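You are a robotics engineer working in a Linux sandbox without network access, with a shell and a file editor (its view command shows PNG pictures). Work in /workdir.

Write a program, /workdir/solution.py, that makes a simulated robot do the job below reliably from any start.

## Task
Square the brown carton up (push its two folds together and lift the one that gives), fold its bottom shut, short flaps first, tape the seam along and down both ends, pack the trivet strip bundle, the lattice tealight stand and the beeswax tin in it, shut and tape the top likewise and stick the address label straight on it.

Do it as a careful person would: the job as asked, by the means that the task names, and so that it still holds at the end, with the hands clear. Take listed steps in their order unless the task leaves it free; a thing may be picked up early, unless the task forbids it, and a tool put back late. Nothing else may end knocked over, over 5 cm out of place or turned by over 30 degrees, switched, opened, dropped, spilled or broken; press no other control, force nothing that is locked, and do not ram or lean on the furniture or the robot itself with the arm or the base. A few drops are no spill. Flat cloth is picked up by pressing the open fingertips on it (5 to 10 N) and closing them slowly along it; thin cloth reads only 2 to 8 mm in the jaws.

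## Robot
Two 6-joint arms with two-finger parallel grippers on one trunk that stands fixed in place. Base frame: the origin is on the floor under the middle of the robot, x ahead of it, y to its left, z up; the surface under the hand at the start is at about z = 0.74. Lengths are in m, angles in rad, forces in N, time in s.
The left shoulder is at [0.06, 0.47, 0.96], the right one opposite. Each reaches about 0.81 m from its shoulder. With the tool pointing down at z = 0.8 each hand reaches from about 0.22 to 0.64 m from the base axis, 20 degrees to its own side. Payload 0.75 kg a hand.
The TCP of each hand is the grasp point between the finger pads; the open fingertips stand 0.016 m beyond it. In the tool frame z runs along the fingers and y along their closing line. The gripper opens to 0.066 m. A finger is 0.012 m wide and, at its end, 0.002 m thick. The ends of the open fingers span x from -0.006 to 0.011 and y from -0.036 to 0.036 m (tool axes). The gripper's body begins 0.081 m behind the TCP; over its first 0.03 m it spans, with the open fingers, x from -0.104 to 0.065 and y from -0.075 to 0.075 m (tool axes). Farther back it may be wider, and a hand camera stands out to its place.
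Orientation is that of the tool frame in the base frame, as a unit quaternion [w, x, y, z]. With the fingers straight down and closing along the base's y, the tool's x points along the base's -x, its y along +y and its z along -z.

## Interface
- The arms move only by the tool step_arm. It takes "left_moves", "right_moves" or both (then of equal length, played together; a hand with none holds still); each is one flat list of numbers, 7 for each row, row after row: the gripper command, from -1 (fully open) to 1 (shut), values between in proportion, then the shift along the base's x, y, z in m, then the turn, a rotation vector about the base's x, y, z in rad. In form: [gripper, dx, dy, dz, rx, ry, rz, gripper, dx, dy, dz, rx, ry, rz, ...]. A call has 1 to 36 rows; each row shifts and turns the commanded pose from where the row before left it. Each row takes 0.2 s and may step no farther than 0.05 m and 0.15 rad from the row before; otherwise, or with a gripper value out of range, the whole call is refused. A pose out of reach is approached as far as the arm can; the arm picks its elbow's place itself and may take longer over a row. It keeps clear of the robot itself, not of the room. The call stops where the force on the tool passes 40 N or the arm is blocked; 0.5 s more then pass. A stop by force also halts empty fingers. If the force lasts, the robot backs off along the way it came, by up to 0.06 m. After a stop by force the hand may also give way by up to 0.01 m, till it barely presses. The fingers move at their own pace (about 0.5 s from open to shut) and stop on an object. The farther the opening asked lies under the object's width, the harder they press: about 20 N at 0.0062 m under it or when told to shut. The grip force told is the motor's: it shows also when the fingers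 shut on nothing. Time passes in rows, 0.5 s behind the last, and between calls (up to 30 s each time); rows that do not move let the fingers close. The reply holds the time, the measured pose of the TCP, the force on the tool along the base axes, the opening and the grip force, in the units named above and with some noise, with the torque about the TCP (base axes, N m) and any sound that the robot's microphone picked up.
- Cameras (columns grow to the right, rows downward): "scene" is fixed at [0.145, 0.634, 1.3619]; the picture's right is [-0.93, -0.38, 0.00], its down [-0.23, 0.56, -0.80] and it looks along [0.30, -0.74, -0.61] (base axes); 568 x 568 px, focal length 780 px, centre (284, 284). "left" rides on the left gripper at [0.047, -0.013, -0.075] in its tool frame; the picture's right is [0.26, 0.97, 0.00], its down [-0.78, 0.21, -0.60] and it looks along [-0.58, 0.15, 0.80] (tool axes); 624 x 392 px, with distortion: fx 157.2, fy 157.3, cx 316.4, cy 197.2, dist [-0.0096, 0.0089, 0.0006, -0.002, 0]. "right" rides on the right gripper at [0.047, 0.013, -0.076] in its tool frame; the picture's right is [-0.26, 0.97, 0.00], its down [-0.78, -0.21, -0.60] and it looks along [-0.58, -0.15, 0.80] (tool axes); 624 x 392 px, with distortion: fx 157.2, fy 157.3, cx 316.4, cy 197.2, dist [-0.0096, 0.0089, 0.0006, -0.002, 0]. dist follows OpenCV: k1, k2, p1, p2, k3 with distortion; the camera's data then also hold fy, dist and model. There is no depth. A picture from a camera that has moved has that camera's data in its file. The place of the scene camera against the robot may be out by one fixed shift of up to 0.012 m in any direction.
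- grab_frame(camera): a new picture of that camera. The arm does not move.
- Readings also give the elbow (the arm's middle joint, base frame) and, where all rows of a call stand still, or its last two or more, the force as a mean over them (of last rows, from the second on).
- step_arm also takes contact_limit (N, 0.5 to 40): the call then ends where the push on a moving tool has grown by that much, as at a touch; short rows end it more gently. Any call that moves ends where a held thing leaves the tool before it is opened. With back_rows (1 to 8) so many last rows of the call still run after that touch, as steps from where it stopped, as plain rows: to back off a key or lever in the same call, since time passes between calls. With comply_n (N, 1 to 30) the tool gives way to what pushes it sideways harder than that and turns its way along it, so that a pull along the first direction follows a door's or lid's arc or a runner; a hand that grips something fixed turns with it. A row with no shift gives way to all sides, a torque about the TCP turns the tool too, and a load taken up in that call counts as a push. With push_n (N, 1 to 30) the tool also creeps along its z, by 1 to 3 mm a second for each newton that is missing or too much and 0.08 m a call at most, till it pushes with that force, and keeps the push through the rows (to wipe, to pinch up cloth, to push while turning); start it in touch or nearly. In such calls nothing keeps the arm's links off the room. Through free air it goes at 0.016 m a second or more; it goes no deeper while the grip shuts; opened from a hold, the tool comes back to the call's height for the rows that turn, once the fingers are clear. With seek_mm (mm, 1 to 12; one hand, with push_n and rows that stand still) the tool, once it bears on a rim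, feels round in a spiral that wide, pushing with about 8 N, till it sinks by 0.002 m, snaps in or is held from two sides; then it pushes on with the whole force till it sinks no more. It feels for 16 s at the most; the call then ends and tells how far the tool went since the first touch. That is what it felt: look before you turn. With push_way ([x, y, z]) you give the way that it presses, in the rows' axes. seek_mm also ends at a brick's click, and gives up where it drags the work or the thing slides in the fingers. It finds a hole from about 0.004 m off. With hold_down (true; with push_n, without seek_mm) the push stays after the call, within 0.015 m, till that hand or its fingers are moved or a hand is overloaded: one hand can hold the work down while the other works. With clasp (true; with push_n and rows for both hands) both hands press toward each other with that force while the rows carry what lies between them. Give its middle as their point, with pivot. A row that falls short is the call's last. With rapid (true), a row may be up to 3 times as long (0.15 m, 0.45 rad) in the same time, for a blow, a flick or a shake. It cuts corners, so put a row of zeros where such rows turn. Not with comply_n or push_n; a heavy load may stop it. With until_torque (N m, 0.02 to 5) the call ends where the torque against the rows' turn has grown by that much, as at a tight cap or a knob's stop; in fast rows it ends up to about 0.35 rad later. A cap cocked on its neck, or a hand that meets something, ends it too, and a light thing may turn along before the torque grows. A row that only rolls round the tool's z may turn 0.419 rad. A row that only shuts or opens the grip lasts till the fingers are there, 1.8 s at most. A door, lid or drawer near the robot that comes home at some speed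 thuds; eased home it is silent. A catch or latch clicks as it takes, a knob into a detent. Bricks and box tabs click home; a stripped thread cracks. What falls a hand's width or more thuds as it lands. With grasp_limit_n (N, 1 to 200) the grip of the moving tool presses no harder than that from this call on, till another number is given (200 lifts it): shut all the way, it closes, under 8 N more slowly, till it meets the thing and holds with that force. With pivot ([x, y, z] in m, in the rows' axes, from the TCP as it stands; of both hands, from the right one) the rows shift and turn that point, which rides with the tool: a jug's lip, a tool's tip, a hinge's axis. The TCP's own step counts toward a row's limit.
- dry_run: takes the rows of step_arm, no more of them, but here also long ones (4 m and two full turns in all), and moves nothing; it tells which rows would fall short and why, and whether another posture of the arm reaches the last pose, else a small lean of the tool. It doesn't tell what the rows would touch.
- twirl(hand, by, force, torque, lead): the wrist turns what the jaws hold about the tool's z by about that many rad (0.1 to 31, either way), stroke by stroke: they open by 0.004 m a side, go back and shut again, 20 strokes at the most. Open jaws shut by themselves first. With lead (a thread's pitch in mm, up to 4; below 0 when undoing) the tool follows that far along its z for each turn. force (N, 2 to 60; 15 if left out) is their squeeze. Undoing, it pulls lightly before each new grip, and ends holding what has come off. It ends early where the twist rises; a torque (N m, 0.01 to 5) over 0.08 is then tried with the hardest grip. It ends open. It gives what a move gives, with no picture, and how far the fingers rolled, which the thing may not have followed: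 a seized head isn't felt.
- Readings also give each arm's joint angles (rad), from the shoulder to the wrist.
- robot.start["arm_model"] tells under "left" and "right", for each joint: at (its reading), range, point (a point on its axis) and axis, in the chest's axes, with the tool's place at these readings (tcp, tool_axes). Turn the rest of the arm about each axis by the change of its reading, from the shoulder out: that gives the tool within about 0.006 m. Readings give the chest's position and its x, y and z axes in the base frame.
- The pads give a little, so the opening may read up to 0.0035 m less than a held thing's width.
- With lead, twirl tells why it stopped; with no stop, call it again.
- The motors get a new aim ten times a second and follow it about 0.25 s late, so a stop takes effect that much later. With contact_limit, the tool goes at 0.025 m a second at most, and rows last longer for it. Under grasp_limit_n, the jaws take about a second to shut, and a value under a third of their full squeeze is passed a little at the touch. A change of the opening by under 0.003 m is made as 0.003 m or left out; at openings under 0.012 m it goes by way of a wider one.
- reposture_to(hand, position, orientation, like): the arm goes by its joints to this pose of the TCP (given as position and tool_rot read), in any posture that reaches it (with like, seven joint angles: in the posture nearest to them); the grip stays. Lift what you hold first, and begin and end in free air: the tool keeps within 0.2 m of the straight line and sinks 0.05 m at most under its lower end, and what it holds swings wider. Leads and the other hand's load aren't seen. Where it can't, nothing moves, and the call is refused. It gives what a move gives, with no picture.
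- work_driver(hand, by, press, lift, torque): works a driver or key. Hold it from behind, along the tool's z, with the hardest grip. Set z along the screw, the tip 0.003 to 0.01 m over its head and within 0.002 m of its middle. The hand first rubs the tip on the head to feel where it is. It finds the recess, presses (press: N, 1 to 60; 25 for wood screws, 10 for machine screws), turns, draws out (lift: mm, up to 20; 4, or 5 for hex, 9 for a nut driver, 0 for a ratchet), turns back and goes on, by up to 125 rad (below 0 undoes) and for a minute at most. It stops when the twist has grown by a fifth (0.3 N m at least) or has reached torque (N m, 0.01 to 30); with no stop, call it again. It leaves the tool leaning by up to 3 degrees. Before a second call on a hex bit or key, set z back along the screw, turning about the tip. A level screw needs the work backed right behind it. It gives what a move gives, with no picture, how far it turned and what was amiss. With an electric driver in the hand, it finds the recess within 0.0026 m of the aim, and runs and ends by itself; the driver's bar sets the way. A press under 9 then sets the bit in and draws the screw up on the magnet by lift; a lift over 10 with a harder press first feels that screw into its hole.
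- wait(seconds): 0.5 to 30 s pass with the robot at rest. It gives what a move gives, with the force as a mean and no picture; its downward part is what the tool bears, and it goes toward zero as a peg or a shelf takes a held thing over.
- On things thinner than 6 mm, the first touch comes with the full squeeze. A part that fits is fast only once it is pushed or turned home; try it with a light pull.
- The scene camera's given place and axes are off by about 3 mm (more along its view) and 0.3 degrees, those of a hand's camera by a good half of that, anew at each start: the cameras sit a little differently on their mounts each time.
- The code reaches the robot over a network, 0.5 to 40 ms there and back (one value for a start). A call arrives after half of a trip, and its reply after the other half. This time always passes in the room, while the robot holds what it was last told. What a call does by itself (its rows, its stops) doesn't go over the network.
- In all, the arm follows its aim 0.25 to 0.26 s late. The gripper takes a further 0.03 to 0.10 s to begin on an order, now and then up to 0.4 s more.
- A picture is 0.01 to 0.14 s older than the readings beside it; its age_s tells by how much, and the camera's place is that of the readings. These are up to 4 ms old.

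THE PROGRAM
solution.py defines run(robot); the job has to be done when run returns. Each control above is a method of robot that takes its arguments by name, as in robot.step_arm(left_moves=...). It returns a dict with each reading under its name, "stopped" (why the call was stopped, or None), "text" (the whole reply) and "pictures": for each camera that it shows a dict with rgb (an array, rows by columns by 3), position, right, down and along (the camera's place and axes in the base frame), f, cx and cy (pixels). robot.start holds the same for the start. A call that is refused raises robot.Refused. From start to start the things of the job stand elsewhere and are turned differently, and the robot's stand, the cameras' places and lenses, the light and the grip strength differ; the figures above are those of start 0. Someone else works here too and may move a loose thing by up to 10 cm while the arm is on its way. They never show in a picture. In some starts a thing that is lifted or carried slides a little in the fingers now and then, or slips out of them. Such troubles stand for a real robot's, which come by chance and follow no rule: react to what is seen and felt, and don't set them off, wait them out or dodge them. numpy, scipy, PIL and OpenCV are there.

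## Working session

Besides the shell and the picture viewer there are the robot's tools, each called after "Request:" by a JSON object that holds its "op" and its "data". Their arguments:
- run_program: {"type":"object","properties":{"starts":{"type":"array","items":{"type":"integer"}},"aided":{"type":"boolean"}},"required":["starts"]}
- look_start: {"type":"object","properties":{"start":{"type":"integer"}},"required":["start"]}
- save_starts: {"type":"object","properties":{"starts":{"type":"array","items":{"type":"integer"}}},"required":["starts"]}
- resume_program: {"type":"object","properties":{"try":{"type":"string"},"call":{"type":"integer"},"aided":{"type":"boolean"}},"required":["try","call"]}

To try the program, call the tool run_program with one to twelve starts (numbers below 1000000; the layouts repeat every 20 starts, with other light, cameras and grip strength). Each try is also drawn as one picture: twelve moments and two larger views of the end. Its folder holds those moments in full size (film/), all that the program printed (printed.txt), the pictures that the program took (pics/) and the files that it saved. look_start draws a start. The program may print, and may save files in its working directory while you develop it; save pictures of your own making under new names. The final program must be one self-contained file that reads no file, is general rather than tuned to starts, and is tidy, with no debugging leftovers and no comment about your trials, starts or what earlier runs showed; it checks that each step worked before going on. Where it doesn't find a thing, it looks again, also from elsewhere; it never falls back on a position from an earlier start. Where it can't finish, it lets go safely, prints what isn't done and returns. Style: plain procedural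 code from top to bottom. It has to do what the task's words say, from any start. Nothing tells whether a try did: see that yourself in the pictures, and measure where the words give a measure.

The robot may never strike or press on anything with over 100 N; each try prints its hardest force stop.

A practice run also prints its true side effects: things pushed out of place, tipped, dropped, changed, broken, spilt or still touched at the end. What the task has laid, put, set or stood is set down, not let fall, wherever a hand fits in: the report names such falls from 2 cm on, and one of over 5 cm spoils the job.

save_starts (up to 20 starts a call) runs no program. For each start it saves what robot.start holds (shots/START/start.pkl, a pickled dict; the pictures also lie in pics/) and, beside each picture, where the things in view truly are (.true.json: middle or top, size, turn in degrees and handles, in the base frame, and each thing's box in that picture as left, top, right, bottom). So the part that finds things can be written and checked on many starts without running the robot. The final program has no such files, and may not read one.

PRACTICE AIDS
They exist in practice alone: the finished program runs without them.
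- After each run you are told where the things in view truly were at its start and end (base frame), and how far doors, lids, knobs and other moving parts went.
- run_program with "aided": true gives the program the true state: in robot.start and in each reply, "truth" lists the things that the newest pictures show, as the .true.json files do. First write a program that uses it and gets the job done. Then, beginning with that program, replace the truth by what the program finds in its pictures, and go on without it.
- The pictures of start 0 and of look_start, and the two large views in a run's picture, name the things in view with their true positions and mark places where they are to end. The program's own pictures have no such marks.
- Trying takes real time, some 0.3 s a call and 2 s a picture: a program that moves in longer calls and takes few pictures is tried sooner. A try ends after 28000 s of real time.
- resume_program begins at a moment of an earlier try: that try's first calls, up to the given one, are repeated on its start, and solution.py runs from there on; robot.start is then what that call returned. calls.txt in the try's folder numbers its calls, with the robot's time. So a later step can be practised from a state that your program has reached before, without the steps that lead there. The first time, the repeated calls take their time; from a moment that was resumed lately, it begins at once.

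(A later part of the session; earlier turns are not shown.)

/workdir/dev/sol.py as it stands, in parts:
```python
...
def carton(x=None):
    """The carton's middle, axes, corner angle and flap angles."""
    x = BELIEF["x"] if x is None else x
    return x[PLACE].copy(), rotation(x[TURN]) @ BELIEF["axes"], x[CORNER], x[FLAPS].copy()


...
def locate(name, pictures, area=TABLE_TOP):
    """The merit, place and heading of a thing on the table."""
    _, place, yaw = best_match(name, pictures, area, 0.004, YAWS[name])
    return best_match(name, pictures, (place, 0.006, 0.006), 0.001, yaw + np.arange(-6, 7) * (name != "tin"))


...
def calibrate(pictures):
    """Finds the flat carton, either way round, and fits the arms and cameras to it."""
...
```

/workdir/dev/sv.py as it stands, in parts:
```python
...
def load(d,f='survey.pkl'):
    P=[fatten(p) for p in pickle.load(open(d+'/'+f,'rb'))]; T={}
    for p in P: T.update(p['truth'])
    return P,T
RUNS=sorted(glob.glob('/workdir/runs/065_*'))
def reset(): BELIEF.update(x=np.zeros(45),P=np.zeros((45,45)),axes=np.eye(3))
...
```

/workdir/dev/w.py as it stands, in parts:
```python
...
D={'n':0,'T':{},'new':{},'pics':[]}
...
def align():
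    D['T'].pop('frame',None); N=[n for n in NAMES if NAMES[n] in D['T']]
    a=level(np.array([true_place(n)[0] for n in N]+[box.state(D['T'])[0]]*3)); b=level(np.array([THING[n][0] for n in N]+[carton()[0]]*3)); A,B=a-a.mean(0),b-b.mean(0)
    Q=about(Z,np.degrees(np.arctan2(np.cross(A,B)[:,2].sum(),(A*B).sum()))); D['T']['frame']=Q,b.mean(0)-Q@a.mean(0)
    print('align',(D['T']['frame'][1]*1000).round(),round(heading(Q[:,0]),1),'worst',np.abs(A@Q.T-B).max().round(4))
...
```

Request:
{"op": "run_program", "data": {"starts": [22,25,29,32,33,35,38,39], "aided": true}}

```text
start 22: the program ran to its end; ended at 56 s after 28 calls; force stops 0; side effects: none; picture: runs/066_start22/film.png
truly, at the start (base frame, m): brown carton middle [0.371, -0.112, 0.742], turned -94.0 degrees; trivet strip bundle middle [0.488, 0.189, 0.749], turned 120.0 degrees; brown carton inside top [0.326, -0.11, 0.813], turned -94.0 degrees; lattice tealight stand middle [0.52, 0.034, 0.76], turned -112.0 degrees; beeswax tin middle [0.327, 0.083, 0.75], turned 36.0 degrees; address label middle [0.62, 0.187, 0.815], turned -103.0 degrees; brown carton left bottom flap middle [0.291, -0.072, 0.748], turned to 0.0 degrees (shut 90.0, open 0.0); brown carton front bottom flap middle [0.285, -0.107, 0.742], turned to 0.0 degrees (shut 90.0, open 0.0); brown carton left wall middle [0.373, -0.077, 0.748], turned to 2.0 degrees (shut 90.0, open 0.0); brown carton back bottom flap middle [0.276, -0.247, 0.751], turned to 0.0 degrees (shut 90.0, open 0.0); brown carton left top flap middle [0.455, -0.083, 0.748], turned to 0.0 degrees (shut 90.0, open 0.0); brown carton back wall middle [0.362, -0.252, 0.751], turned to 178.0 degrees (shut 90.0, open 0.0); brown carton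 front top flap middle [0.457, -0.118, 0.742], turned to 0.0 degrees (shut 90.0, open 0.0); brown carton right bottom flap middle [0.278, -0.282, 0.744], turned to -0.0 degrees (shut 90.0, open 0.0); brown carton right wall middle [0.36, -0.287, 0.744], turned to 2.0 degrees (shut 90.0, open 0.0); brown carton back top flap middle [0.448, -0.257, 0.751], turned to 0.0 degrees (shut 90.0, open 0.0)
truly, at the end (base frame, m): trivet strip bundle middle [0.488, 0.189, 0.749], turned 120.0 degrees; brown carton inside top [0.326, -0.11, 0.813], turned -94.0 degrees; lattice tealight stand middle [0.52, 0.034, 0.76], turned -112.0 degrees; beeswax tin middle [0.327, 0.083, 0.75], turned 36.0 degrees; address label middle [0.62, 0.187, 0.815], turned -103.0 degrees; red tape gun middle [0.45, -0.526, 0.769], turned 24.0 degrees; brown carton right top flap middle [0.442, -0.292, 0.744], turned to -0.0 degrees (shut 90.0, open 0.0); brown carton right wall middle [0.36, -0.287, 0.744], turned to 2.0 degrees (shut 90.0, open 0.0); brown carton back top flap middle [0.448, -0.257, 0.751], turned to 0.0 degrees (shut 90.0, open 0.0); brown carton back wall middle [0.362, -0.252, 0.751], turned to 178.0 degrees (shut 90.0, open 0.0); brown carton right bottom flap middle [0.278, -0.282, 0.744], turned to -0.0 degrees (shut 90.0, open 0.0); brown carton back bottom flap middle [0.276, -0.247, 0.751], turned to 0.0 degrees (shut 90.0, open 0.0); brown carton left wall middle [0.373, -0.077, 0.748], turned to 2.0 degrees (shut 90.0, open 0.0); brown carton left top flap middle [0.455, -0.083, 0.748], turned to 0.0 degrees (shut 90.0, open 0.0); brown carton left bottom flap middle [0.291, -0.072, 0.748], turned to 0.0 degrees (shut 90.0, open 0.0)
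truly, parts that move: brown carton left bottom flap turns from 90 (shut) to 0 (open) degrees: 0 at the start, 0 to 0 on the way, 0 at the end; brown carton front bottom flap turns from 90 (shut) to 0 (open) degrees: 0 at the start, 0 to 0 on the way, 0 at the end; brown carton left wall turns from 90 (shut) to 0 (open) degrees: 2 at the start, 2 to 2 on the way, 2 at the end; brown carton back bottom flap turns from 90 (shut) to 0 (open) degrees: 0 at the start, 0 to 0 on the way, 0 at the end; brown carton left top flap turns from 90 (shut) to 0 (open) degrees: 0 at the start, 0 to 0 on the way, 0 at the end; brown carton back wall turns from 90 (shut) to 0 (open) degrees: 178 at the start, 178 to 178 on the way, 178 at the end; brown carton front top flap turns from 90 (shut) to 0 (open) degrees: 0 at the start, 0 to 0 on the way, 0 at the end; brown carton right bottom flap turns from 90 (shut) to 0 (open) degrees: -0 at the start, -0 to -0 on the way, -0 at the end

start 25: the program ran to its end; ended at 55 s after 28 calls; force stops 0; side effects: none; picture: runs/066_start25/film.png
truly, at the start (base frame, m): brown carton middle [0.272, -0.1, 0.742], turned -79.0 degrees; trivet strip bundle middle [0.411, 0.157, 0.749], turned 84.0 degrees; brown carton inside top [0.228, -0.108, 0.813], turned -79.0 degrees; lattice tealight stand middle [0.438, 0.007, 0.76], turned 8.0 degrees; beeswax tin middle [0.339, 0.096, 0.75], turned -4.0 degrees; address label middle [0.526, 0.139, 0.815], turned -73.0 degrees; brown carton back top flap middle [0.382, -0.221, 0.751], turned to 0.0 degrees (shut 90.0, open 0.0); brown carton back wall middle [0.297, -0.237, 0.751], turned to 178.0 degrees (shut 90.0, open 0.0); brown carton right top flap middle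 [0.385, -0.256, 0.744], turned to -0.0 degrees (shut 90.0, open 0.0); brown carton right wall middle [0.304, -0.272, 0.744], turned to 2.0 degrees (shut 90.0, open 0.0); brown carton front top flap middle [0.357, -0.084, 0.742], turned to 0.0 degrees (shut 90.0, open 0.0); brown carton left top flap middle [0.346, -0.05, 0.748], turned to 0.0 degrees (shut 90.0, open 0.0); label feeder middle [0.551, 0.147, 0.777], turned -73.0 degrees; brown carton left wall middle [0.265, -0.065, 0.748], turned to 2.0 degrees (shut 90.0, open 0.0); brown carton back bottom flap middle [0.213, -0.253, 0.751], turned to 0.0 degrees (shut 90.0, open 0.0); brown carton right bottom flap middle [0.223, -0.287, 0.744], turned to -0.0 degrees (shut 90.0, open 0.0)
truly, at the end (base frame, m): trivet strip bundle middle [0.411, 0.157, 0.749], turned 84.0 degrees; brown carton inside top [0.228, -0.108, 0.813], turned -79.0 degrees; lattice tealight stand middle [0.438, 0.007, 0.76], turned 8.0 degrees; beeswax tin middle [0.339, 0.096, 0.75], turned -4.0 degrees; address label middle [0.526, 0.139, 0.815], turned -73.0 degrees; red tape gun middle [0.421, -0.54, 0.769], turned 26.0 degrees; brown carton right top flap middle [0.385, -0.256, 0.744], turned to -0.0 degrees (shut 90.0, open 0.0); brown carton right wall middle [0.304, -0.272, 0.744], turned to 2.0 degrees (shut 90.0, open 0.0); label feeder middle [0.551, 0.147, 0.777], turned -73.0 degrees; brown carton right bottom flap middle [0.223, -0.287, 0.744], turned to -0.0 degrees (shut 90.0, open 0.0); brown carton back wall middle [0.297, -0.237, 0.751], turned to 178.0 degrees (shut 90.0, open 0.0); brown carton back top flap middle [0.382, -0.221, 0.751], turned to 0.0 degrees (shut 90.0, open 0.0); brown carton left top flap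 middle [0.346, -0.05, 0.748], turned to 0.0 degrees (shut 90.0, open 0.0); brown carton back bottom flap middle [0.213, -0.253, 0.751], turned to 0.0 degrees (shut 90.0, open 0.0)
truly, parts that move: brown carton back top flap turns from 90 (shut) to 0 (open) degrees: 0 at the start, 0 to 0 on the way, 0 at the end; brown carton back wall turns from 90 (shut) to 0 (open) degrees: 178 at the start, 178 to 178 on the way, 178 at the end; brown carton right top flap turns from 90 (shut) to 0 (open) degrees: -0 at the start, -0 to -0 on the way, -0 at the end; brown carton right wall turns from 90 (shut) to 0 (open) degrees: 2 at the start, 2 to 2 on the way, 2 at the end; brown carton front top flap turns from 90 (shut) to 0 (open) degrees: 0 at the start, 0 to 0 on the way, 0 at the end; brown carton left top flap turns from 90 (shut) to 0 (open) degrees: 0 at the start, 0 to 0 on the way, 0 at the end; brown carton left wall turns from 90 (shut) to 0 (open) degrees: 2 at the start, 2 to 2 on the way, 2 at the end; brown carton back bottom flap turns from 90 (shut) to 0 (open) degrees: 0 at the start, 0 to 0 on the way, 0 at the end

start 29: the program ran to its end; ended at 56 s after 28 calls; force stops 0; side effects: none; picture: runs/066_start29/film.png
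truly, at the start (base frame, m): brown carton middle [0.385, -0.15, 0.742], turned -90.0 degrees; trivet strip bundle middle [0.339, 0.181, 0.749], turned 65.0 degrees; brown carton inside top [0.34, -0.15, 0.813], turned -90.0 degrees; lattice tealight stand middle [0.52, 0.0, 0.76], turned -12.0 degrees; beeswax tin middle [0.32, 0.062, 0.75], turned -178.0 degrees; address label middle [0.49, 0.15, 0.815], turned -90.0 degrees; label feeder middle [0.516, 0.15, 0.777], turned -90.0 degrees; brown carton left bottom flap middle [0.303, -0.115, 0.748], turned to 0.0 degrees (shut 90.0, open 0.0); brown carton front bottom flap middle [0.299, -0.15, 0.742], turned to 0.0 degrees (shut 90.0, open 0.0); brown carton back bottom flap middle [0.299, -0.29, 0.751], turned to 0.0 degrees (shut 90.0, open 0.0); brown carton left wall middle [0.385, -0.115, 0.748], turned to 2.0 degrees (shut 90.0, open 0.0); brown carton back wall middle [0.385, -0.29, 0.751], turned to 178.0 degrees (shut 90.0, open 0.0); brown carton right bottom flap middle [0.303, -0.325, 0.744], turned to -0.0 degrees (shut 90.0, open 0.0); brown carton right wall middle [0.385, -0.325, 0.744], turned to 2.0 degrees (shut 90.0, open 0.0); brown carton left top flap middle [0.467, -0.115, 0.748], turned to 0.0 degrees (shut 90.0, open 0.0); brown carton front top flap middle [0.471, -0.15, 0.742], turned to 0.0 degrees (shut 90.0, open 0.0)
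truly, at the end (base frame, m): trivet strip bundle middle [0.339, 0.181, 0.749], turned 65.0 degrees; brown carton inside top [0.34, -0.15, 0.813], turned -90.0 degrees; lattice tealight stand middle [0.52, 0.0, 0.76], turned -12.0 degrees; beeswax tin middle [0.32, 0.062, 0.75], turned -178.0 degrees; address label middle [0.49, 0.15, 0.815], turned -90.0 degrees; red tape gun middle [0.419, -0.556, 0.769], turned 10.0 degrees; brown carton right wall middle [0.385, -0.325, 0.744], turned to 2.0 degrees (shut 90.0, open 0.0); brown carton right bottom flap middle [0.303, -0.325, 0.744], turned to -0.0 degrees (shut 90.0, open 0.0); brown carton back wall middle [0.385, -0.29, 0.751], turned to 178.0 degrees (shut 90.0, open 0.0); brown carton back top flap middle [0.471, -0.29, 0.751], turned to 0.0 degrees (shut 90.0, open 0.0); brown carton back bottom flap middle [0.299, -0.29, 0.751], turned to 0.0 degrees (shut 90.0, open 0.0); label feeder middle [0.516, 0.15, 0.777], turned -90.0 degrees
truly, parts that move: brown carton left bottom flap turns from 90 (shut) to 0 (open) degrees: 0 at the start, 0 to 0 on the way, 0 at the end; brown carton front bottom flap turns from 90 (shut) to 0 (open) degrees: 0 at the start, 0 to 0 on the way, 0 at the end; brown carton back bottom flap turns from 90 (shut) to 0 (open) degrees: 0 at the start, 0 to 0 on the way, 0 at the end; brown carton left wall turns from 90 (shut) to 0 (open) degrees: 2 at the start, 2 to 2 on the way, 2 at the end; brown carton back wall turns from 90 (shut) to 0 (open) degrees: 178 at the start, 178 to 178 on the way, 178 at the end; brown carton right bottom flap turns from 90 (shut) to 0 (open) degrees: -0 at the start, -0 to -0 on the way, -0 at the end; brown carton right wall turns from 90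 (shut) to 0 (open) degrees: 2 at the start, 2 to 2 on the way, 2 at the end; brown carton left top flap turns from 90 (shut) to 0 (open) degrees: 0 at the start, 0 to 0 on the way, 0 at the end

start 32: the program ran to its end; ended at 56 s after 28 calls; force stops 0; side effects: none; picture: runs/066_start32/film.png
truly, at the start (base frame, m): brown carton middle [0.364, -0.141, 0.742], turned -100.0 degrees; trivet strip bundle middle [0.266, 0.237, 0.749], turned 9.0 degrees; brown carton inside top [0.321, -0.134, 0.813], turned -100.0 degrees; lattice tealight stand middle [0.446, 0.078, 0.76], turned -22.0 degrees; beeswax tin middle [0.318, 0.063, 0.75], turned 94.0 degrees; address label middle [0.44, 0.2, 0.815], turned -90.0 degrees; brown carton left bottom flap middle [0.289, -0.092, 0.748], turned to 0.0 degrees (shut 90.0, open 0.0); brown carton left wall middle [0.37, -0.107, 0.748], turned to 2.0 degrees (shut 90.0, open 0.0); brown carton front bottom flap middle [0.279, -0.126, 0.742], turned to 0.0 degrees (shut 90.0, open 0.0); brown carton back bottom flap middle [0.256, -0.264, 0.751], turned to 0.0 degrees (shut 90.0, open 0.0); brown carton back wall middle [0.341, -0.279, 0.751], turned to 178.0 degrees (shut 90.0, open 0.0); brown carton left top flap middle [0.452, -0.121, 0.748], turned to 0.0 degrees (shut 90.0, open 0.0); brown carton front top flap middle [0.45, -0.156, 0.742], turned to 0.0 degrees (shut 90.0, open 0.0); brown carton right bottom flap middle [0.253, -0.3, 0.744], turned to -0.0 degrees (shut 90.0, open 0.0); brown carton right wall middle [0.335, -0.314, 0.744], turned to 2.0 degrees (shut 90.0, open 0.0); label feeder middle [0.466, 0.2, 0.777], turned -90.0 degrees
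truly, at the end (base frame, m): trivet strip bundle middle [0.266, 0.237, 0.749], turned 9.0 degrees; brown carton inside top [0.321, -0.134, 0.813], turned -100.0 degrees; lattice tealight stand middle [0.446, 0.078, 0.76], turned -22.0 degrees; beeswax tin middle [0.318, 0.063, 0.75], turned 94.0 degrees; address label middle [0.44, 0.2, 0.815], turned -90.0 degrees; red tape gun middle [0.369, -0.506, 0.769], turned 10.0 degrees; brown carton right top flap middle [0.416, -0.328, 0.744], turned to -0.0 degrees (shut 90.0, open 0.0); brown carton right wall middle [0.335, -0.314, 0.744], turned to 2.0 degrees (shut 90.0, open 0.0); brown carton back top flap middle [0.426, -0.294, 0.751], turned to 0.0 degrees (shut 90.0, open 0.0); brown carton back wall middle [0.341, -0.279, 0.751], turned to 178.0 degrees (shut 90.0, open 0.0); label feeder middle [0.466, 0.2, 0.777], turned -90.0 degrees; brown carton right bottom flap middle [0.253, -0.3, 0.744], turned to -0.0 degrees (shut 90.0, open 0.0); brown carton back bottom flap middle [0.256, -0.264, 0.751], turned to 0.0 degrees (shut 90.0, open 0.0)
truly, parts that move: brown carton left bottom flap turns from 90 (shut) to 0 (open) degrees: 0 at the start, 0 to 0 on the way, 0 at the end; brown carton left wall turns from 90 (shut) to 0 (open) degrees: 2 at the start, 2 to 2 on the way, 2 at the end; brown carton front bottom flap turns from 90 (shut) to 0 (open) degrees: 0 at the start, 0 to 0 on the way, 0 at the end; brown carton back bottom flap turns from 90 (shut) to 0 (open) degrees: 0 at the start, 0 to 0 on the way, 0 at the end; brown carton back wall turns from 90 (shut) to 0 (open) degrees: 178 at the start, 178 to 178 on the way, 178 at the end; brown carton left top flap turns from 90 (shut) to 0 (open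) degrees: 0 at the start, 0 to 0 on the way, 0 at the end; brown carton front top flap turns from 90 (shut) to 0 (open) degrees: 0 at the start, 0 to 0 on the way, 0 at the end; brown carton right bottom flap turns from 90 (shut) to 0 (open) degrees: -0 at the start, -0 to -0 on the way, -0 at the end

start 33: the program ran to its end; ended at 56 s after 28 calls; force stops 0; side effects: none; picture: runs/066_start33/film.png
truly, at the start (base frame, m): brown carton middle [0.407, -0.123, 0.742], turned -82.0 degrees; trivet strip bundle middle [0.331, 0.087, 0.749], turned 123.0 degrees; brown carton inside top [0.363, -0.129, 0.813], turned -82.0 degrees; lattice tealight stand middle [0.489, 0.054, 0.76], turned 38.0 degrees; beeswax tin middle [0.438, 0.152, 0.75], turned 96.0 degrees; address label middle [0.579, 0.166, 0.815], turned -86.0 degrees; brown carton left bottom flap middle [0.321, -0.099, 0.748], turned to 0.0 degrees (shut 90.0, open 0.0); brown carton front bottom flap middle [0.322, -0.135, 0.742], turned to 0.0 degrees (shut 90.0, open 0.0); brown carton left wall middle [0.403, -0.088, 0.748], turned to 2.0 degrees (shut 90.0, open 0.0); brown carton back bottom flap middle [0.341, -0.273, 0.751], turned to 0.0 degrees (shut 90.0, open 0.0); brown carton back wall middle [0.426, -0.262, 0.751], turned to 178.0 degrees (shut 90.0, open 0.0); brown carton left top flap middle [0.484, -0.077, 0.748], turned to 0.0 degrees (shut 90.0, open 0.0); brown carton front top flap middle [0.493, -0.111, 0.742], turned to 0.0 degrees (shut 90.0, open 0.0); brown carton back top flap middle [0.512, -0.25, 0.751], turned to 0.0 degrees (shut 90.0, open 0.0); label feeder middle [0.605, 0.168, 0.777], turned -86.0 degrees; leaflet middle [0.685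, -0.16, 0.873], turned -90.0 degrees
truly, at the end (base frame, m): brown carton middle [0.407, -0.123, 0.742], turned -82.0 degrees; trivet strip bundle middle [0.331, 0.087, 0.749], turned 123.0 degrees; brown carton inside top [0.363, -0.129, 0.813], turned -82.0 degrees; lattice tealight stand middle [0.489, 0.054, 0.76], turned 38.0 degrees; beeswax tin middle [0.438, 0.152, 0.75], turned 96.0 degrees; address label middle [0.579, 0.166, 0.815], turned -86.0 degrees; red tape gun middle [0.487, -0.493, 0.769], turned 0.0 degrees; brown carton back bottom flap middle [0.341, -0.273, 0.751], turned to 0.0 degrees (shut 90.0, open 0.0); brown carton back wall middle [0.426, -0.262, 0.751], turned to 178.0 degrees (shut 90.0, open 0.0); brown carton back top flap middle [0.512, -0.25, 0.751], turned to 0.0 degrees (shut 90.0, open 0.0); label feeder middle [0.605, 0.168, 0.777], turned -86.0 degrees
truly, parts that move: brown carton left bottom flap turns from 90 (shut) to 0 (open) degrees: 0 at the start, 0 to 0 on the way, 0 at the end; brown carton front bottom flap turns from 90 (shut) to 0 (open) degrees: 0 at the start, 0 to 0 on the way, 0 at the end; brown carton left wall turns from 90 (shut) to 0 (open) degrees: 2 at the start, 2 to 2 on the way, 2 at the end; brown carton back bottom flap turns from 90 (shut) to 0 (open) degrees: 0 at the start, 0 to 0 on the way, 0 at the end; brown carton back wall turns from 90 (shut) to 0 (open) degrees: 178 at the start, 178 to 178 on the way, 178 at the end; brown carton left top flap turns from 90 (shut) to 0 (open) degrees: 0 at the start, 0 to 0 on the way, 0 at the end; brown carton front top flap turns from 90 (shut) to 0 (open) degrees: 0 at the start, 0 to 0 on the way, 0 at the end; brown carton back top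 flap turns from 90 (shut) to 0 (open) degrees: 0 at the start, 0 to 0 on the way, 0 at the end

start 35: the program ran to its end; ended at 56 s after 28 calls; force stops 0; side effects: none; picture: runs/066_start35/film.png
truly, at the start (base frame, m): brown carton middle [0.34, -0.105, 0.742], turned -87.0 degrees; trivet strip bundle middle [0.396, 0.238, 0.749], turned 41.0 degrees; brown carton inside top [0.295, -0.108, 0.813], turned -87.0 degrees; lattice tealight stand middle [0.342, 0.079, 0.76], turned 33.0 degrees; beeswax tin middle [0.599, 0.096, 0.75], turned 4.0 degrees; address label middle [0.54, 0.242, 0.815], turned -106.0 degrees; brown carton left wall middle [0.338, -0.07, 0.748], turned to 2.0 degrees (shut 90.0, open 0.0); brown carton left top flap middle [0.42, -0.066, 0.748], turned to 0.0 degrees (shut 90.0, open 0.0); brown carton left bottom flap middle [0.255, -0.074, 0.748], turned to 0.0 degrees (shut 90.0, open 0.0); brown carton front top flap middle [0.426, -0.101, 0.742], turned to 0.0 degrees (shut 90.0, open 0.0); brown carton front bottom flap middle [0.253, -0.11, 0.742], turned to 0.0 degrees (shut 90.0, open 0.0); brown carton back wall middle [0.347, -0.245, 0.751], turned to 178.0 degrees (shut 90.0, open 0.0); brown carton back top flap middle [0.433, -0.241, 0.751], turned to 0.0 degrees (shut 90.0, open 0.0); brown carton back bottom flap middle [0.261, -0.249, 0.751], turned to 0.0 degrees (shut 90.0, open 0.0); brown carton right wall middle [0.349, -0.28, 0.744], turned to 2.0 degrees (shut 90.0, open 0.0); brown carton right top flap middle [0.431, -0.276, 0.744], turned to -0.0 degrees (shut 90.0, open 0.0)
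truly, at the end (base frame, m): trivet strip bundle middle [0.396, 0.238, 0.749], turned 41.0 degrees; brown carton inside top [0.295, -0.108, 0.813], turned -87.0 degrees; lattice tealight stand middle [0.342, 0.079, 0.76], turned 33.0 degrees; beeswax tin middle [0.599, 0.096, 0.75], turned 4.0 degrees; address label middle [0.54, 0.242, 0.815], turned -106.0 degrees; red tape gun middle [0.584, -0.496, 0.769], turned 4.0 degrees; brown carton right wall middle [0.349, -0.28, 0.744], turned to 2.0 degrees (shut 90.0, open 0.0); brown carton right top flap middle [0.431, -0.276, 0.744], turned to -0.0 degrees (shut 90.0, open 0.0); brown carton right bottom flap middle [0.266, -0.284, 0.744], turned to -0.0 degrees (shut 90.0, open 0.0); brown carton back wall middle [0.347, -0.245, 0.751], turned to 178.0 degrees (shut 90.0, open 0.0); brown carton back top flap middle [0.433, -0.241, 0.751], turned to 0.0 degrees (shut 90.0, open 0.0); brown carton back bottom flap middle [0.261, -0.249, 0.751], turned to 0.0 degrees (shut 90.0, open 0.0); label feeder middle [0.565, 0.235, 0.777], turned -106.0 degrees; brown carton left top flap middle [0.42, -0.066, 0.748], turned to 0.0 degrees (shut 90.0, open 0.0); brown carton left wall middle [0.338, -0.07, 0.748], turned to 2.0 degrees (shut 90.0, open 0.0)
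truly, parts that move: brown carton left wall turns from 90 (shut) to 0 (open) degrees: 2 at the start, 2 to 2 on the way, 2 at the end; brown carton left top flap turns from 90 (shut) to 0 (open) degrees: 0 at the start, 0 to 0 on the way, 0 at the end; brown carton left bottom flap turns from 90 (shut) to 0 (open) degrees: 0 at the start, 0 to 0 on the way, 0 at the end; brown carton front top flap turns from 90 (shut) to 0 (open) degrees: 0 at the start, 0 to 0 on the way, 0 at the end; brown carton front bottom flap turns from 90 (shut) to 0 (open) degrees: 0 at the start, 0 to 0 on the way, 0 at the end; brown carton back wall turns from 90 (shut) to 0 (open) degrees: 178 at the start, 178 to 178 on the way, 178 at the end; brown carton back top flap turns from 90 (shut) to 0 (open) degrees: 0 at the start, 0 to 0 on the way, 0 at the end; brown carton back bottom flap turns from 90 (shut) to 0 (open) degrees: 0 at the start, 0 to 0 on the way, 0 at the end

start 38: the program ran to its end; ended at 56 s after 28 calls; force stops 0; side effects: none; picture: runs/066_start38/film.png
truly, at the start (base frame, m): brown carton middle [0.404, -0.187, 0.742], turned -112.0 degrees; trivet strip bundle middle [0.372, 0.121, 0.749], turned -79.0 degrees; brown carton inside top [0.363, -0.171, 0.813], turned -112.0 degrees; lattice tealight stand middle [0.555, 0.007, 0.76], turned -168.0 degrees; beeswax tin middle [0.438, -0.01, 0.75], turned 153.0 degrees; address label middle [0.606, 0.141, 0.815], turned -63.0 degrees; brown carton left wall middle [0.417, -0.154, 0.748], turned to 2.0 degrees (shut 90.0, open 0.0); brown carton left top flap middle [0.494, -0.185, 0.748], turned to 0.0 degrees (shut 90.0, open 0.0); brown carton front top flap middle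 [0.485, -0.219, 0.742], turned to 0.0 degrees (shut 90.0, open 0.0); brown carton left bottom flap middle [0.341, -0.124, 0.748], turned to 0.0 degrees (shut 90.0, open 0.0); brown carton back wall middle [0.353, -0.317, 0.751], turned to 178.0 degrees (shut 90.0, open 0.0); brown carton front bottom flap middle [0.324, -0.155, 0.742], turned to 0.0 degrees (shut 90.0, open 0.0); brown carton back top flap middle [0.433, -0.349, 0.751], turned to 0.0 degrees (shut 90.0, open 0.0); brown carton back bottom flap middle [0.273, -0.285, 0.751], turned to 0.0 degrees (shut 90.0, open 0.0); brown carton right wall middle [0.34, -0.35, 0.744], turned to 2.0 degrees (shut 90.0, open 0.0); brown carton right top flap middle [0.417, -0.38, 0.744], turned to -0.0 degrees (shut 90.0, open 0.0)
truly, at the end (base frame, m): trivet strip bundle middle [0.372, 0.121, 0.749], turned -79.0 degrees; brown carton inside top [0.363, -0.171, 0.813], turned -112.0 degrees; lattice tealight stand middle [0.555, 0.007, 0.76], turned -168.0 degrees; beeswax tin middle [0.438, -0.01, 0.75], turned 153.0 degrees; red tape gun middle [0.544, -0.576, 0.769], turned 12.0 degrees; brown carton right top flap middle [0.417, -0.38, 0.744], turned to -0.0 degrees (shut 90.0, open 0.0); brown carton back top flap middle [0.433, -0.349, 0.751], turned to 0.0 degrees (shut 90.0, open 0.0); brown carton right wall middle [0.34, -0.35, 0.744], turned to 2.0 degrees (shut 90.0, open 0.0); brown carton back wall middle [0.353, -0.317, 0.751], turned to 178.0 degrees (shut 90.0, open 0.0); brown carton right bottom flap middle [0.263, -0.32, 0.744], turned to -0.0 degrees (shut 90.0, open 0.0); brown carton back bottom flap middle [0.273, -0.285, 0.751], turned to 0.0 degrees (shut 90.0, open 0.0); label feeder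 middle [0.629, 0.153, 0.777], turned -63.0 degrees; brown carton front top flap middle [0.485, -0.219, 0.742], turned to 0.0 degrees (shut 90.0, open 0.0)
truly, parts that move: brown carton left wall turns from 90 (shut) to 0 (open) degrees: 2 at the start, 2 to 2 on the way, 2 at the end; brown carton left top flap turns from 90 (shut) to 0 (open) degrees: 0 at the start, 0 to 0 on the way, 0 at the end; brown carton front top flap turns from 90 (shut) to 0 (open) degrees: 0 at the start, 0 to 0 on the way, 0 at the end; brown carton left bottom flap turns from 90 (shut) to 0 (open) degrees: 0 at the start, 0 to 0 on the way, 0 at the end; brown carton back wall turns from 90 (shut) to 0 (open) degrees: 178 at the start, 178 to 178 on the way, 178 at the end; brown carton front bottom flap turns from 90 (shut) to 0 (open) degrees: 0 at the start, 0 to 0 on the way, 0 at the end; brown carton back top flap turns from 90 (shut) to 0 (open) degrees: 0 at the start, 0 to 0 on the way, 0 at the end; brown carton back bottom flap turns from 90 (shut) to 0 (open) degrees: 0 at the start, 0 to 0 on the way, 0 at the end

start 39: the program ran to its end; ended at 56 s after 28 calls; force stops 0; side effects: none; picture: runs/066_start39/film.png
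truly, at the start (base frame, m): brown carton middle [0.397, -0.23, 0.742], turned -79.0 degrees; trivet strip bundle middle [0.425, 0.086, 0.749], turned 82.0 degrees; brown carton inside top [0.354, -0.239, 0.813], turned -79.0 degrees; lattice tealight stand middle [0.6, -0.041, 0.76], turned 46.0 degrees; beeswax tin middle [0.251, 0.027, 0.75], turned -19.0 degrees; address label middle [0.554, 0.083, 0.815], turned -80.0 degrees; brown carton left wall middle [0.391, -0.196, 0.748], turned to 2.0 degrees (shut 90.0, open 0.0); brown carton back wall middle [0.425, -0.368, 0.751], turned to 178.0 degrees (shut 90.0, open 0.0); brown carton front bottom flap middle [0.313, -0.247, 0.742], turned to 0.0 degrees (shut 90.0, open 0.0); brown carton front top flap middle [0.482, -0.214, 0.742], turned to 0.0 degrees (shut 90.0, open 0.0); brown carton left bottom flap middle [0.31, -0.212, 0.748], turned to 0.0 degrees (shut 90.0, open 0.0); brown carton left top flap middle [0.471, -0.18, 0.748], turned to 0.0 degrees (shut 90.0, open 0.0); brown carton back bottom flap middle [0.34, -0.384, 0.751], turned to 0.0 degrees (shut 90.0, open 0.0); brown carton back top flap middle [0.509, -0.351, 0.751], turned to 0.0 degrees (shut 90.0, open 0.0); label feeder middle [0.579, 0.088, 0.777], turned -80.0 degrees; leaflet middle [0.719, -0.311, 0.873], turned -89.0 degrees
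truly, at the end (base frame, m): brown carton middle [0.397, -0.23, 0.742], turned -79.0 degrees; trivet strip bundle middle [0.425, 0.086, 0.749], turned 82.0 degrees; brown carton inside top [0.354, -0.239, 0.813], turned -79.0 degrees; lattice tealight stand middle [0.6, -0.041, 0.76], turned 46.0 degrees; beeswax tin middle [0.251, 0.027, 0.75], turned -19.0 degrees; address label middle [0.554, 0.083, 0.815], turned -80.0 degrees; red tape gun middle [0.437, -0.59, 0.769], turned 10.0 degrees; brown carton back bottom flap middle [0.34, -0.384, 0.751], turned to 0.0 degrees (shut 90.0, open 0.0); brown carton back wall middle [0.425, -0.368, 0.751], turned to 178.0 degrees (shut 90.0, open 0.0); brown carton back top flap middle [0.509, -0.351, 0.751], turned to 0.0 degrees (shut 90.0, open 0.0); brown carton front bottom flap middle [0.313, -0.247, 0.742], turned to 0.0 degrees (shut 90.0, open 0.0); label feeder middle [0.579, 0.088, 0.777], turned -80.0 degrees; brown carton left bottom flap middle [0.31, -0.212, 0.748], turned to 0.0 degrees (shut 90.0, open 0.0); leaflet middle [0.719, -0.311, 0.873], turned -89.0 degrees; brown carton left wall middle [0.391, -0.196, 0.748], turned to 2.0 degrees (shut 90.0, open 0.0); brown carton front top flap middle [0.482, -0.214, 0.742], turned to 0.0 degrees (shut 90.0, open 0.0)
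truly, parts that move: brown carton left wall turns from 90 (shut) to 0 (open) degrees: 2 at the start, 2 to 2 on the way, 2 at the end; brown carton back wall turns from 90 (shut) to 0 (open) degrees: 178 at the start, 178 to 178 on the way, 178 at the end; brown carton front bottom flap turns from 90 (shut) to 0 (open) degrees: 0 at the start, 0 to 0 on the way, 0 at the end; brown carton front top flap turns from 90 (shut) to 0 (open) degrees: 0 at the start, 0 to 0 on the way, 0 at the end; brown carton left bottom flap turns from 90 (shut) to 0 (open) degrees: 0 at the start, 0 to 0 on the way, 0 at the end; brown carton left top flap turns from 90 (shut) to 0 (open) degrees: 0 at the start, 0 to 0 on the way, 0 at the end; brown carton back bottom flap turns from 90 (shut) to 0 (open) degrees: 0 at the start, 0 to 0 on the way, 0 at the end; brown carton back top flap turns from 90 (shut) to 0 (open) degrees: 0 at the start, 0 to 0 on the way, 0 at the end
```

```bash
cd /workdir; for d in runs/066*; do head -1 $d/printed.txt; done; sed -i "s#^RUNS=.*#RUNS=sorted(glob.glob('/workdir/runs/06[56]_*'),key=lambda d:d[-2:])#" dev/sv.py; cat > /tmp/t9.py <<'E'
import sys; sys.path.insert(0,'/workdir/dev')
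from sv import *
L={}
for d in RUNS:
    reset(); P,T=load(d); THING.clear(); calibrate(P); f={n:locate(n,P) for n in SURE}; THING.update({n:v[1:] for n,v in f.items()}); D['T']=T
    p,R,_,_=carton(); L[int(d[-2:])%20]=dict(THING),p,R
    print(d[-2:],' '.join('%s %.2f'%(n[:3],v[0]) for n,v in f.items()),'gun',THING['gun'][0][:2].round(2),THING['gun'][1],'leaf',THING['leaflet'][0][:2].round(2),THING['leaflet'][1],end=' '); align()
pickle.dump(L,open('/workdir/dev/layouts.pkl','wb'))
E
python3 /tmp/t9.py
```

```text
align [-5. -1.  0.] 0.0 worst 0.0019
align [ 7. -1.  0.] 0.5 worst 0.0019
align [-3.  2.  0.] 0.4 worst 0.0022
align [-4.  2.  0.] -0.3 worst 0.0014
align [2. 0. 0.] -0.0 worst 0.002
align [4. 1. 0.] -0.8 worst 0.0016
align [-9.  1.  0.] 0.1 worst 0.0021
align [-3.  2.  0.] -0.0 worst 0.0021
20 tri 0.78 sta 0.67 tin 0.70 lab 0.83 lea 0.54 gun 0.76 gun [ 0.36 -0.57] 8 leaf [ 0.56 -0.18] -6 align [-6. -3.  0.] 0.7 worst 0.0019
21 tri 0.73 sta 0.58 tin 0.62 lab 0.83 lea 0.50 gun 0.77 gun [ 0.3 -0.6] 2 leaf [ 0.46 -0.26] -1 align [-4. -1.  0.] -0.2 worst 0.0011
22 tri 0.75 sta 0.53 tin 0.65 lab 0.80 lea 0.57 gun 0.72 gun [ 0.37 -0.58] 25 leaf [ 0.59 -0.16] -2 align [-5. -1.  0.] -0.0 worst 0.0018
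23 tri 0.81 sta 0.53 tin 0.60 lab 0.82 lea 0.55 gun 0.78 gun [ 0.43 -0.58] 3 leaf [ 0.6 -0.2] 3 align [ 1. -0.  0.] -0.2 worst 0.0026
24 tri 0.80 sta 0.52 tin 0.64 lab 0.82 lea 0.53 gun 0.83 gun [ 0.35 -0.72] 17 leaf [ 0.64 -0.27] -6 align [-2. -2.  0.] 0.6 worst 0.003
25 tri 0.80 sta 0.57 tin 0.72 lab 0.80 lea 0.57 gun 0.77 gun [ 0.36 -0.59] 27 leaf [ 0.62 -0.18] 0 align [ 7. -0.  0.] 0.4 worst 0.0015
26 tri 0.78 sta 0.54 tin 0.70 lab 0.84 lea 0.56 gun 0.77 gun [ 0.4  -0.53] 14 leaf [ 0.65 -0.16] 10 align [12.  0.  0.] 0.2 worst 0.0017
27 tri 0.81 sta 0.36 tin 0.62 lab 0.87 lea 0.55 gun 0.82 gun [ 0.37 -0.66] 9 leaf [ 0.66 -0.28] 2 align [-10.  -1.   0.] 0.2 worst 0.0023
28 tri 0.81 sta 0.56 tin 0.65 lab 0.85 lea 0.55 gun 0.78 gun [ 0.4  -0.66] 5 leaf [ 0.6  -0.24] -2 align [-5. -0.  0.] 0.1 worst 0.0024
29 tri 0.80 sta 0.53 tin 0.66 lab 0.84 lea 0.57 gun 0.75 gun [ 0.33 -0.58] 12 leaf [ 0.6  -0.22] 1 align [-2.  1.  0.] 0.5 worst 0.0023
30 tri 0.80 sta 0.41 tin 0.68 lab 0.75 lea 0.57 gun 0.73 gun [ 0.34 -0.49] 13 leaf [ 0.6  -0.11] 0 align [-2. -2.  0.] 0.7 worst 0.0009
31 tri 0.79 sta 0.52 tin 0.65 lab 0.85 lea 0.54 gun 0.76 gun [ 0.34 -0.6 ] 8 leaf [ 0.64 -0.33] -1 align [-6.  2.  0.] -0.8 worst 0.0022
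32 tri 0.79 sta 0.55 tin 0.63 lab 0.87 lea 0.57 gun 0.75 gun [ 0.28 -0.54] 11 leaf [ 0.55 -0.17] 0 align [-3.  2.  0.] -0.2 worst 0.0013
33 tri 0.80 sta 0.55 tin 0.66 lab 0.87 lea 0.56 gun 0.71 gun [ 0.4  -0.51] 1 leaf [ 0.59 -0.16] 0 align [1. 1. 0.] -0.1 worst 0.0019
34 tri 0.79 sta 0.52 tin 0.70 lab 0.80 lea 0.54 gun 0.63 gun [ 0.3  -0.58] 12 leaf [ 0.62 -0.25] 4 align [8. 1. 0.] 0.8 worst 0.0027
35 tri 0.74 sta 0.55 tin 0.72 lab 0.83 lea 0.52 gun 0.81 gun [ 0.49 -0.52] 4 leaf [ 0.63 -0.2 ] 7 align [3. 2. 0.] -0.9 worst 0.0024
36 tri 0.82 sta 0.53 tin 0.59 lab 0.85 lea 0.56 gun 0.80 gun [ 0.29 -0.64] 6 leaf [ 0.6 -0.3] 2 align [-4.  3.  0.] -0.5 worst 0.0021
37 tri 0.80 sta 0.56 tin 0.70 lab 0.83 lea 0.56 gun 0.76 gun [ 0.3 -0.6] 7 leaf [ 0.61 -0.3 ] -4 align [3. 3. 0.] 0.2 worst 0.0022
38 tri 0.79 sta 0.44 tin 0.69 lab 0.88 lea 0.54 gun 0.79 gun [ 0.45 -0.61] 13 leaf [ 0.64 -0.25] 5 align [-9.  1.  0.] 0.1 worst 0.0021
39 tri 0.82 sta 0.42 tin 0.57 lab 0.85 lea 0.55 gun 0.79 gun [ 0.35 -0.62] 11 leaf [ 0.62 -0.31] 2 align [-3.  2.  0.] -0.0 worst 0.0022
```

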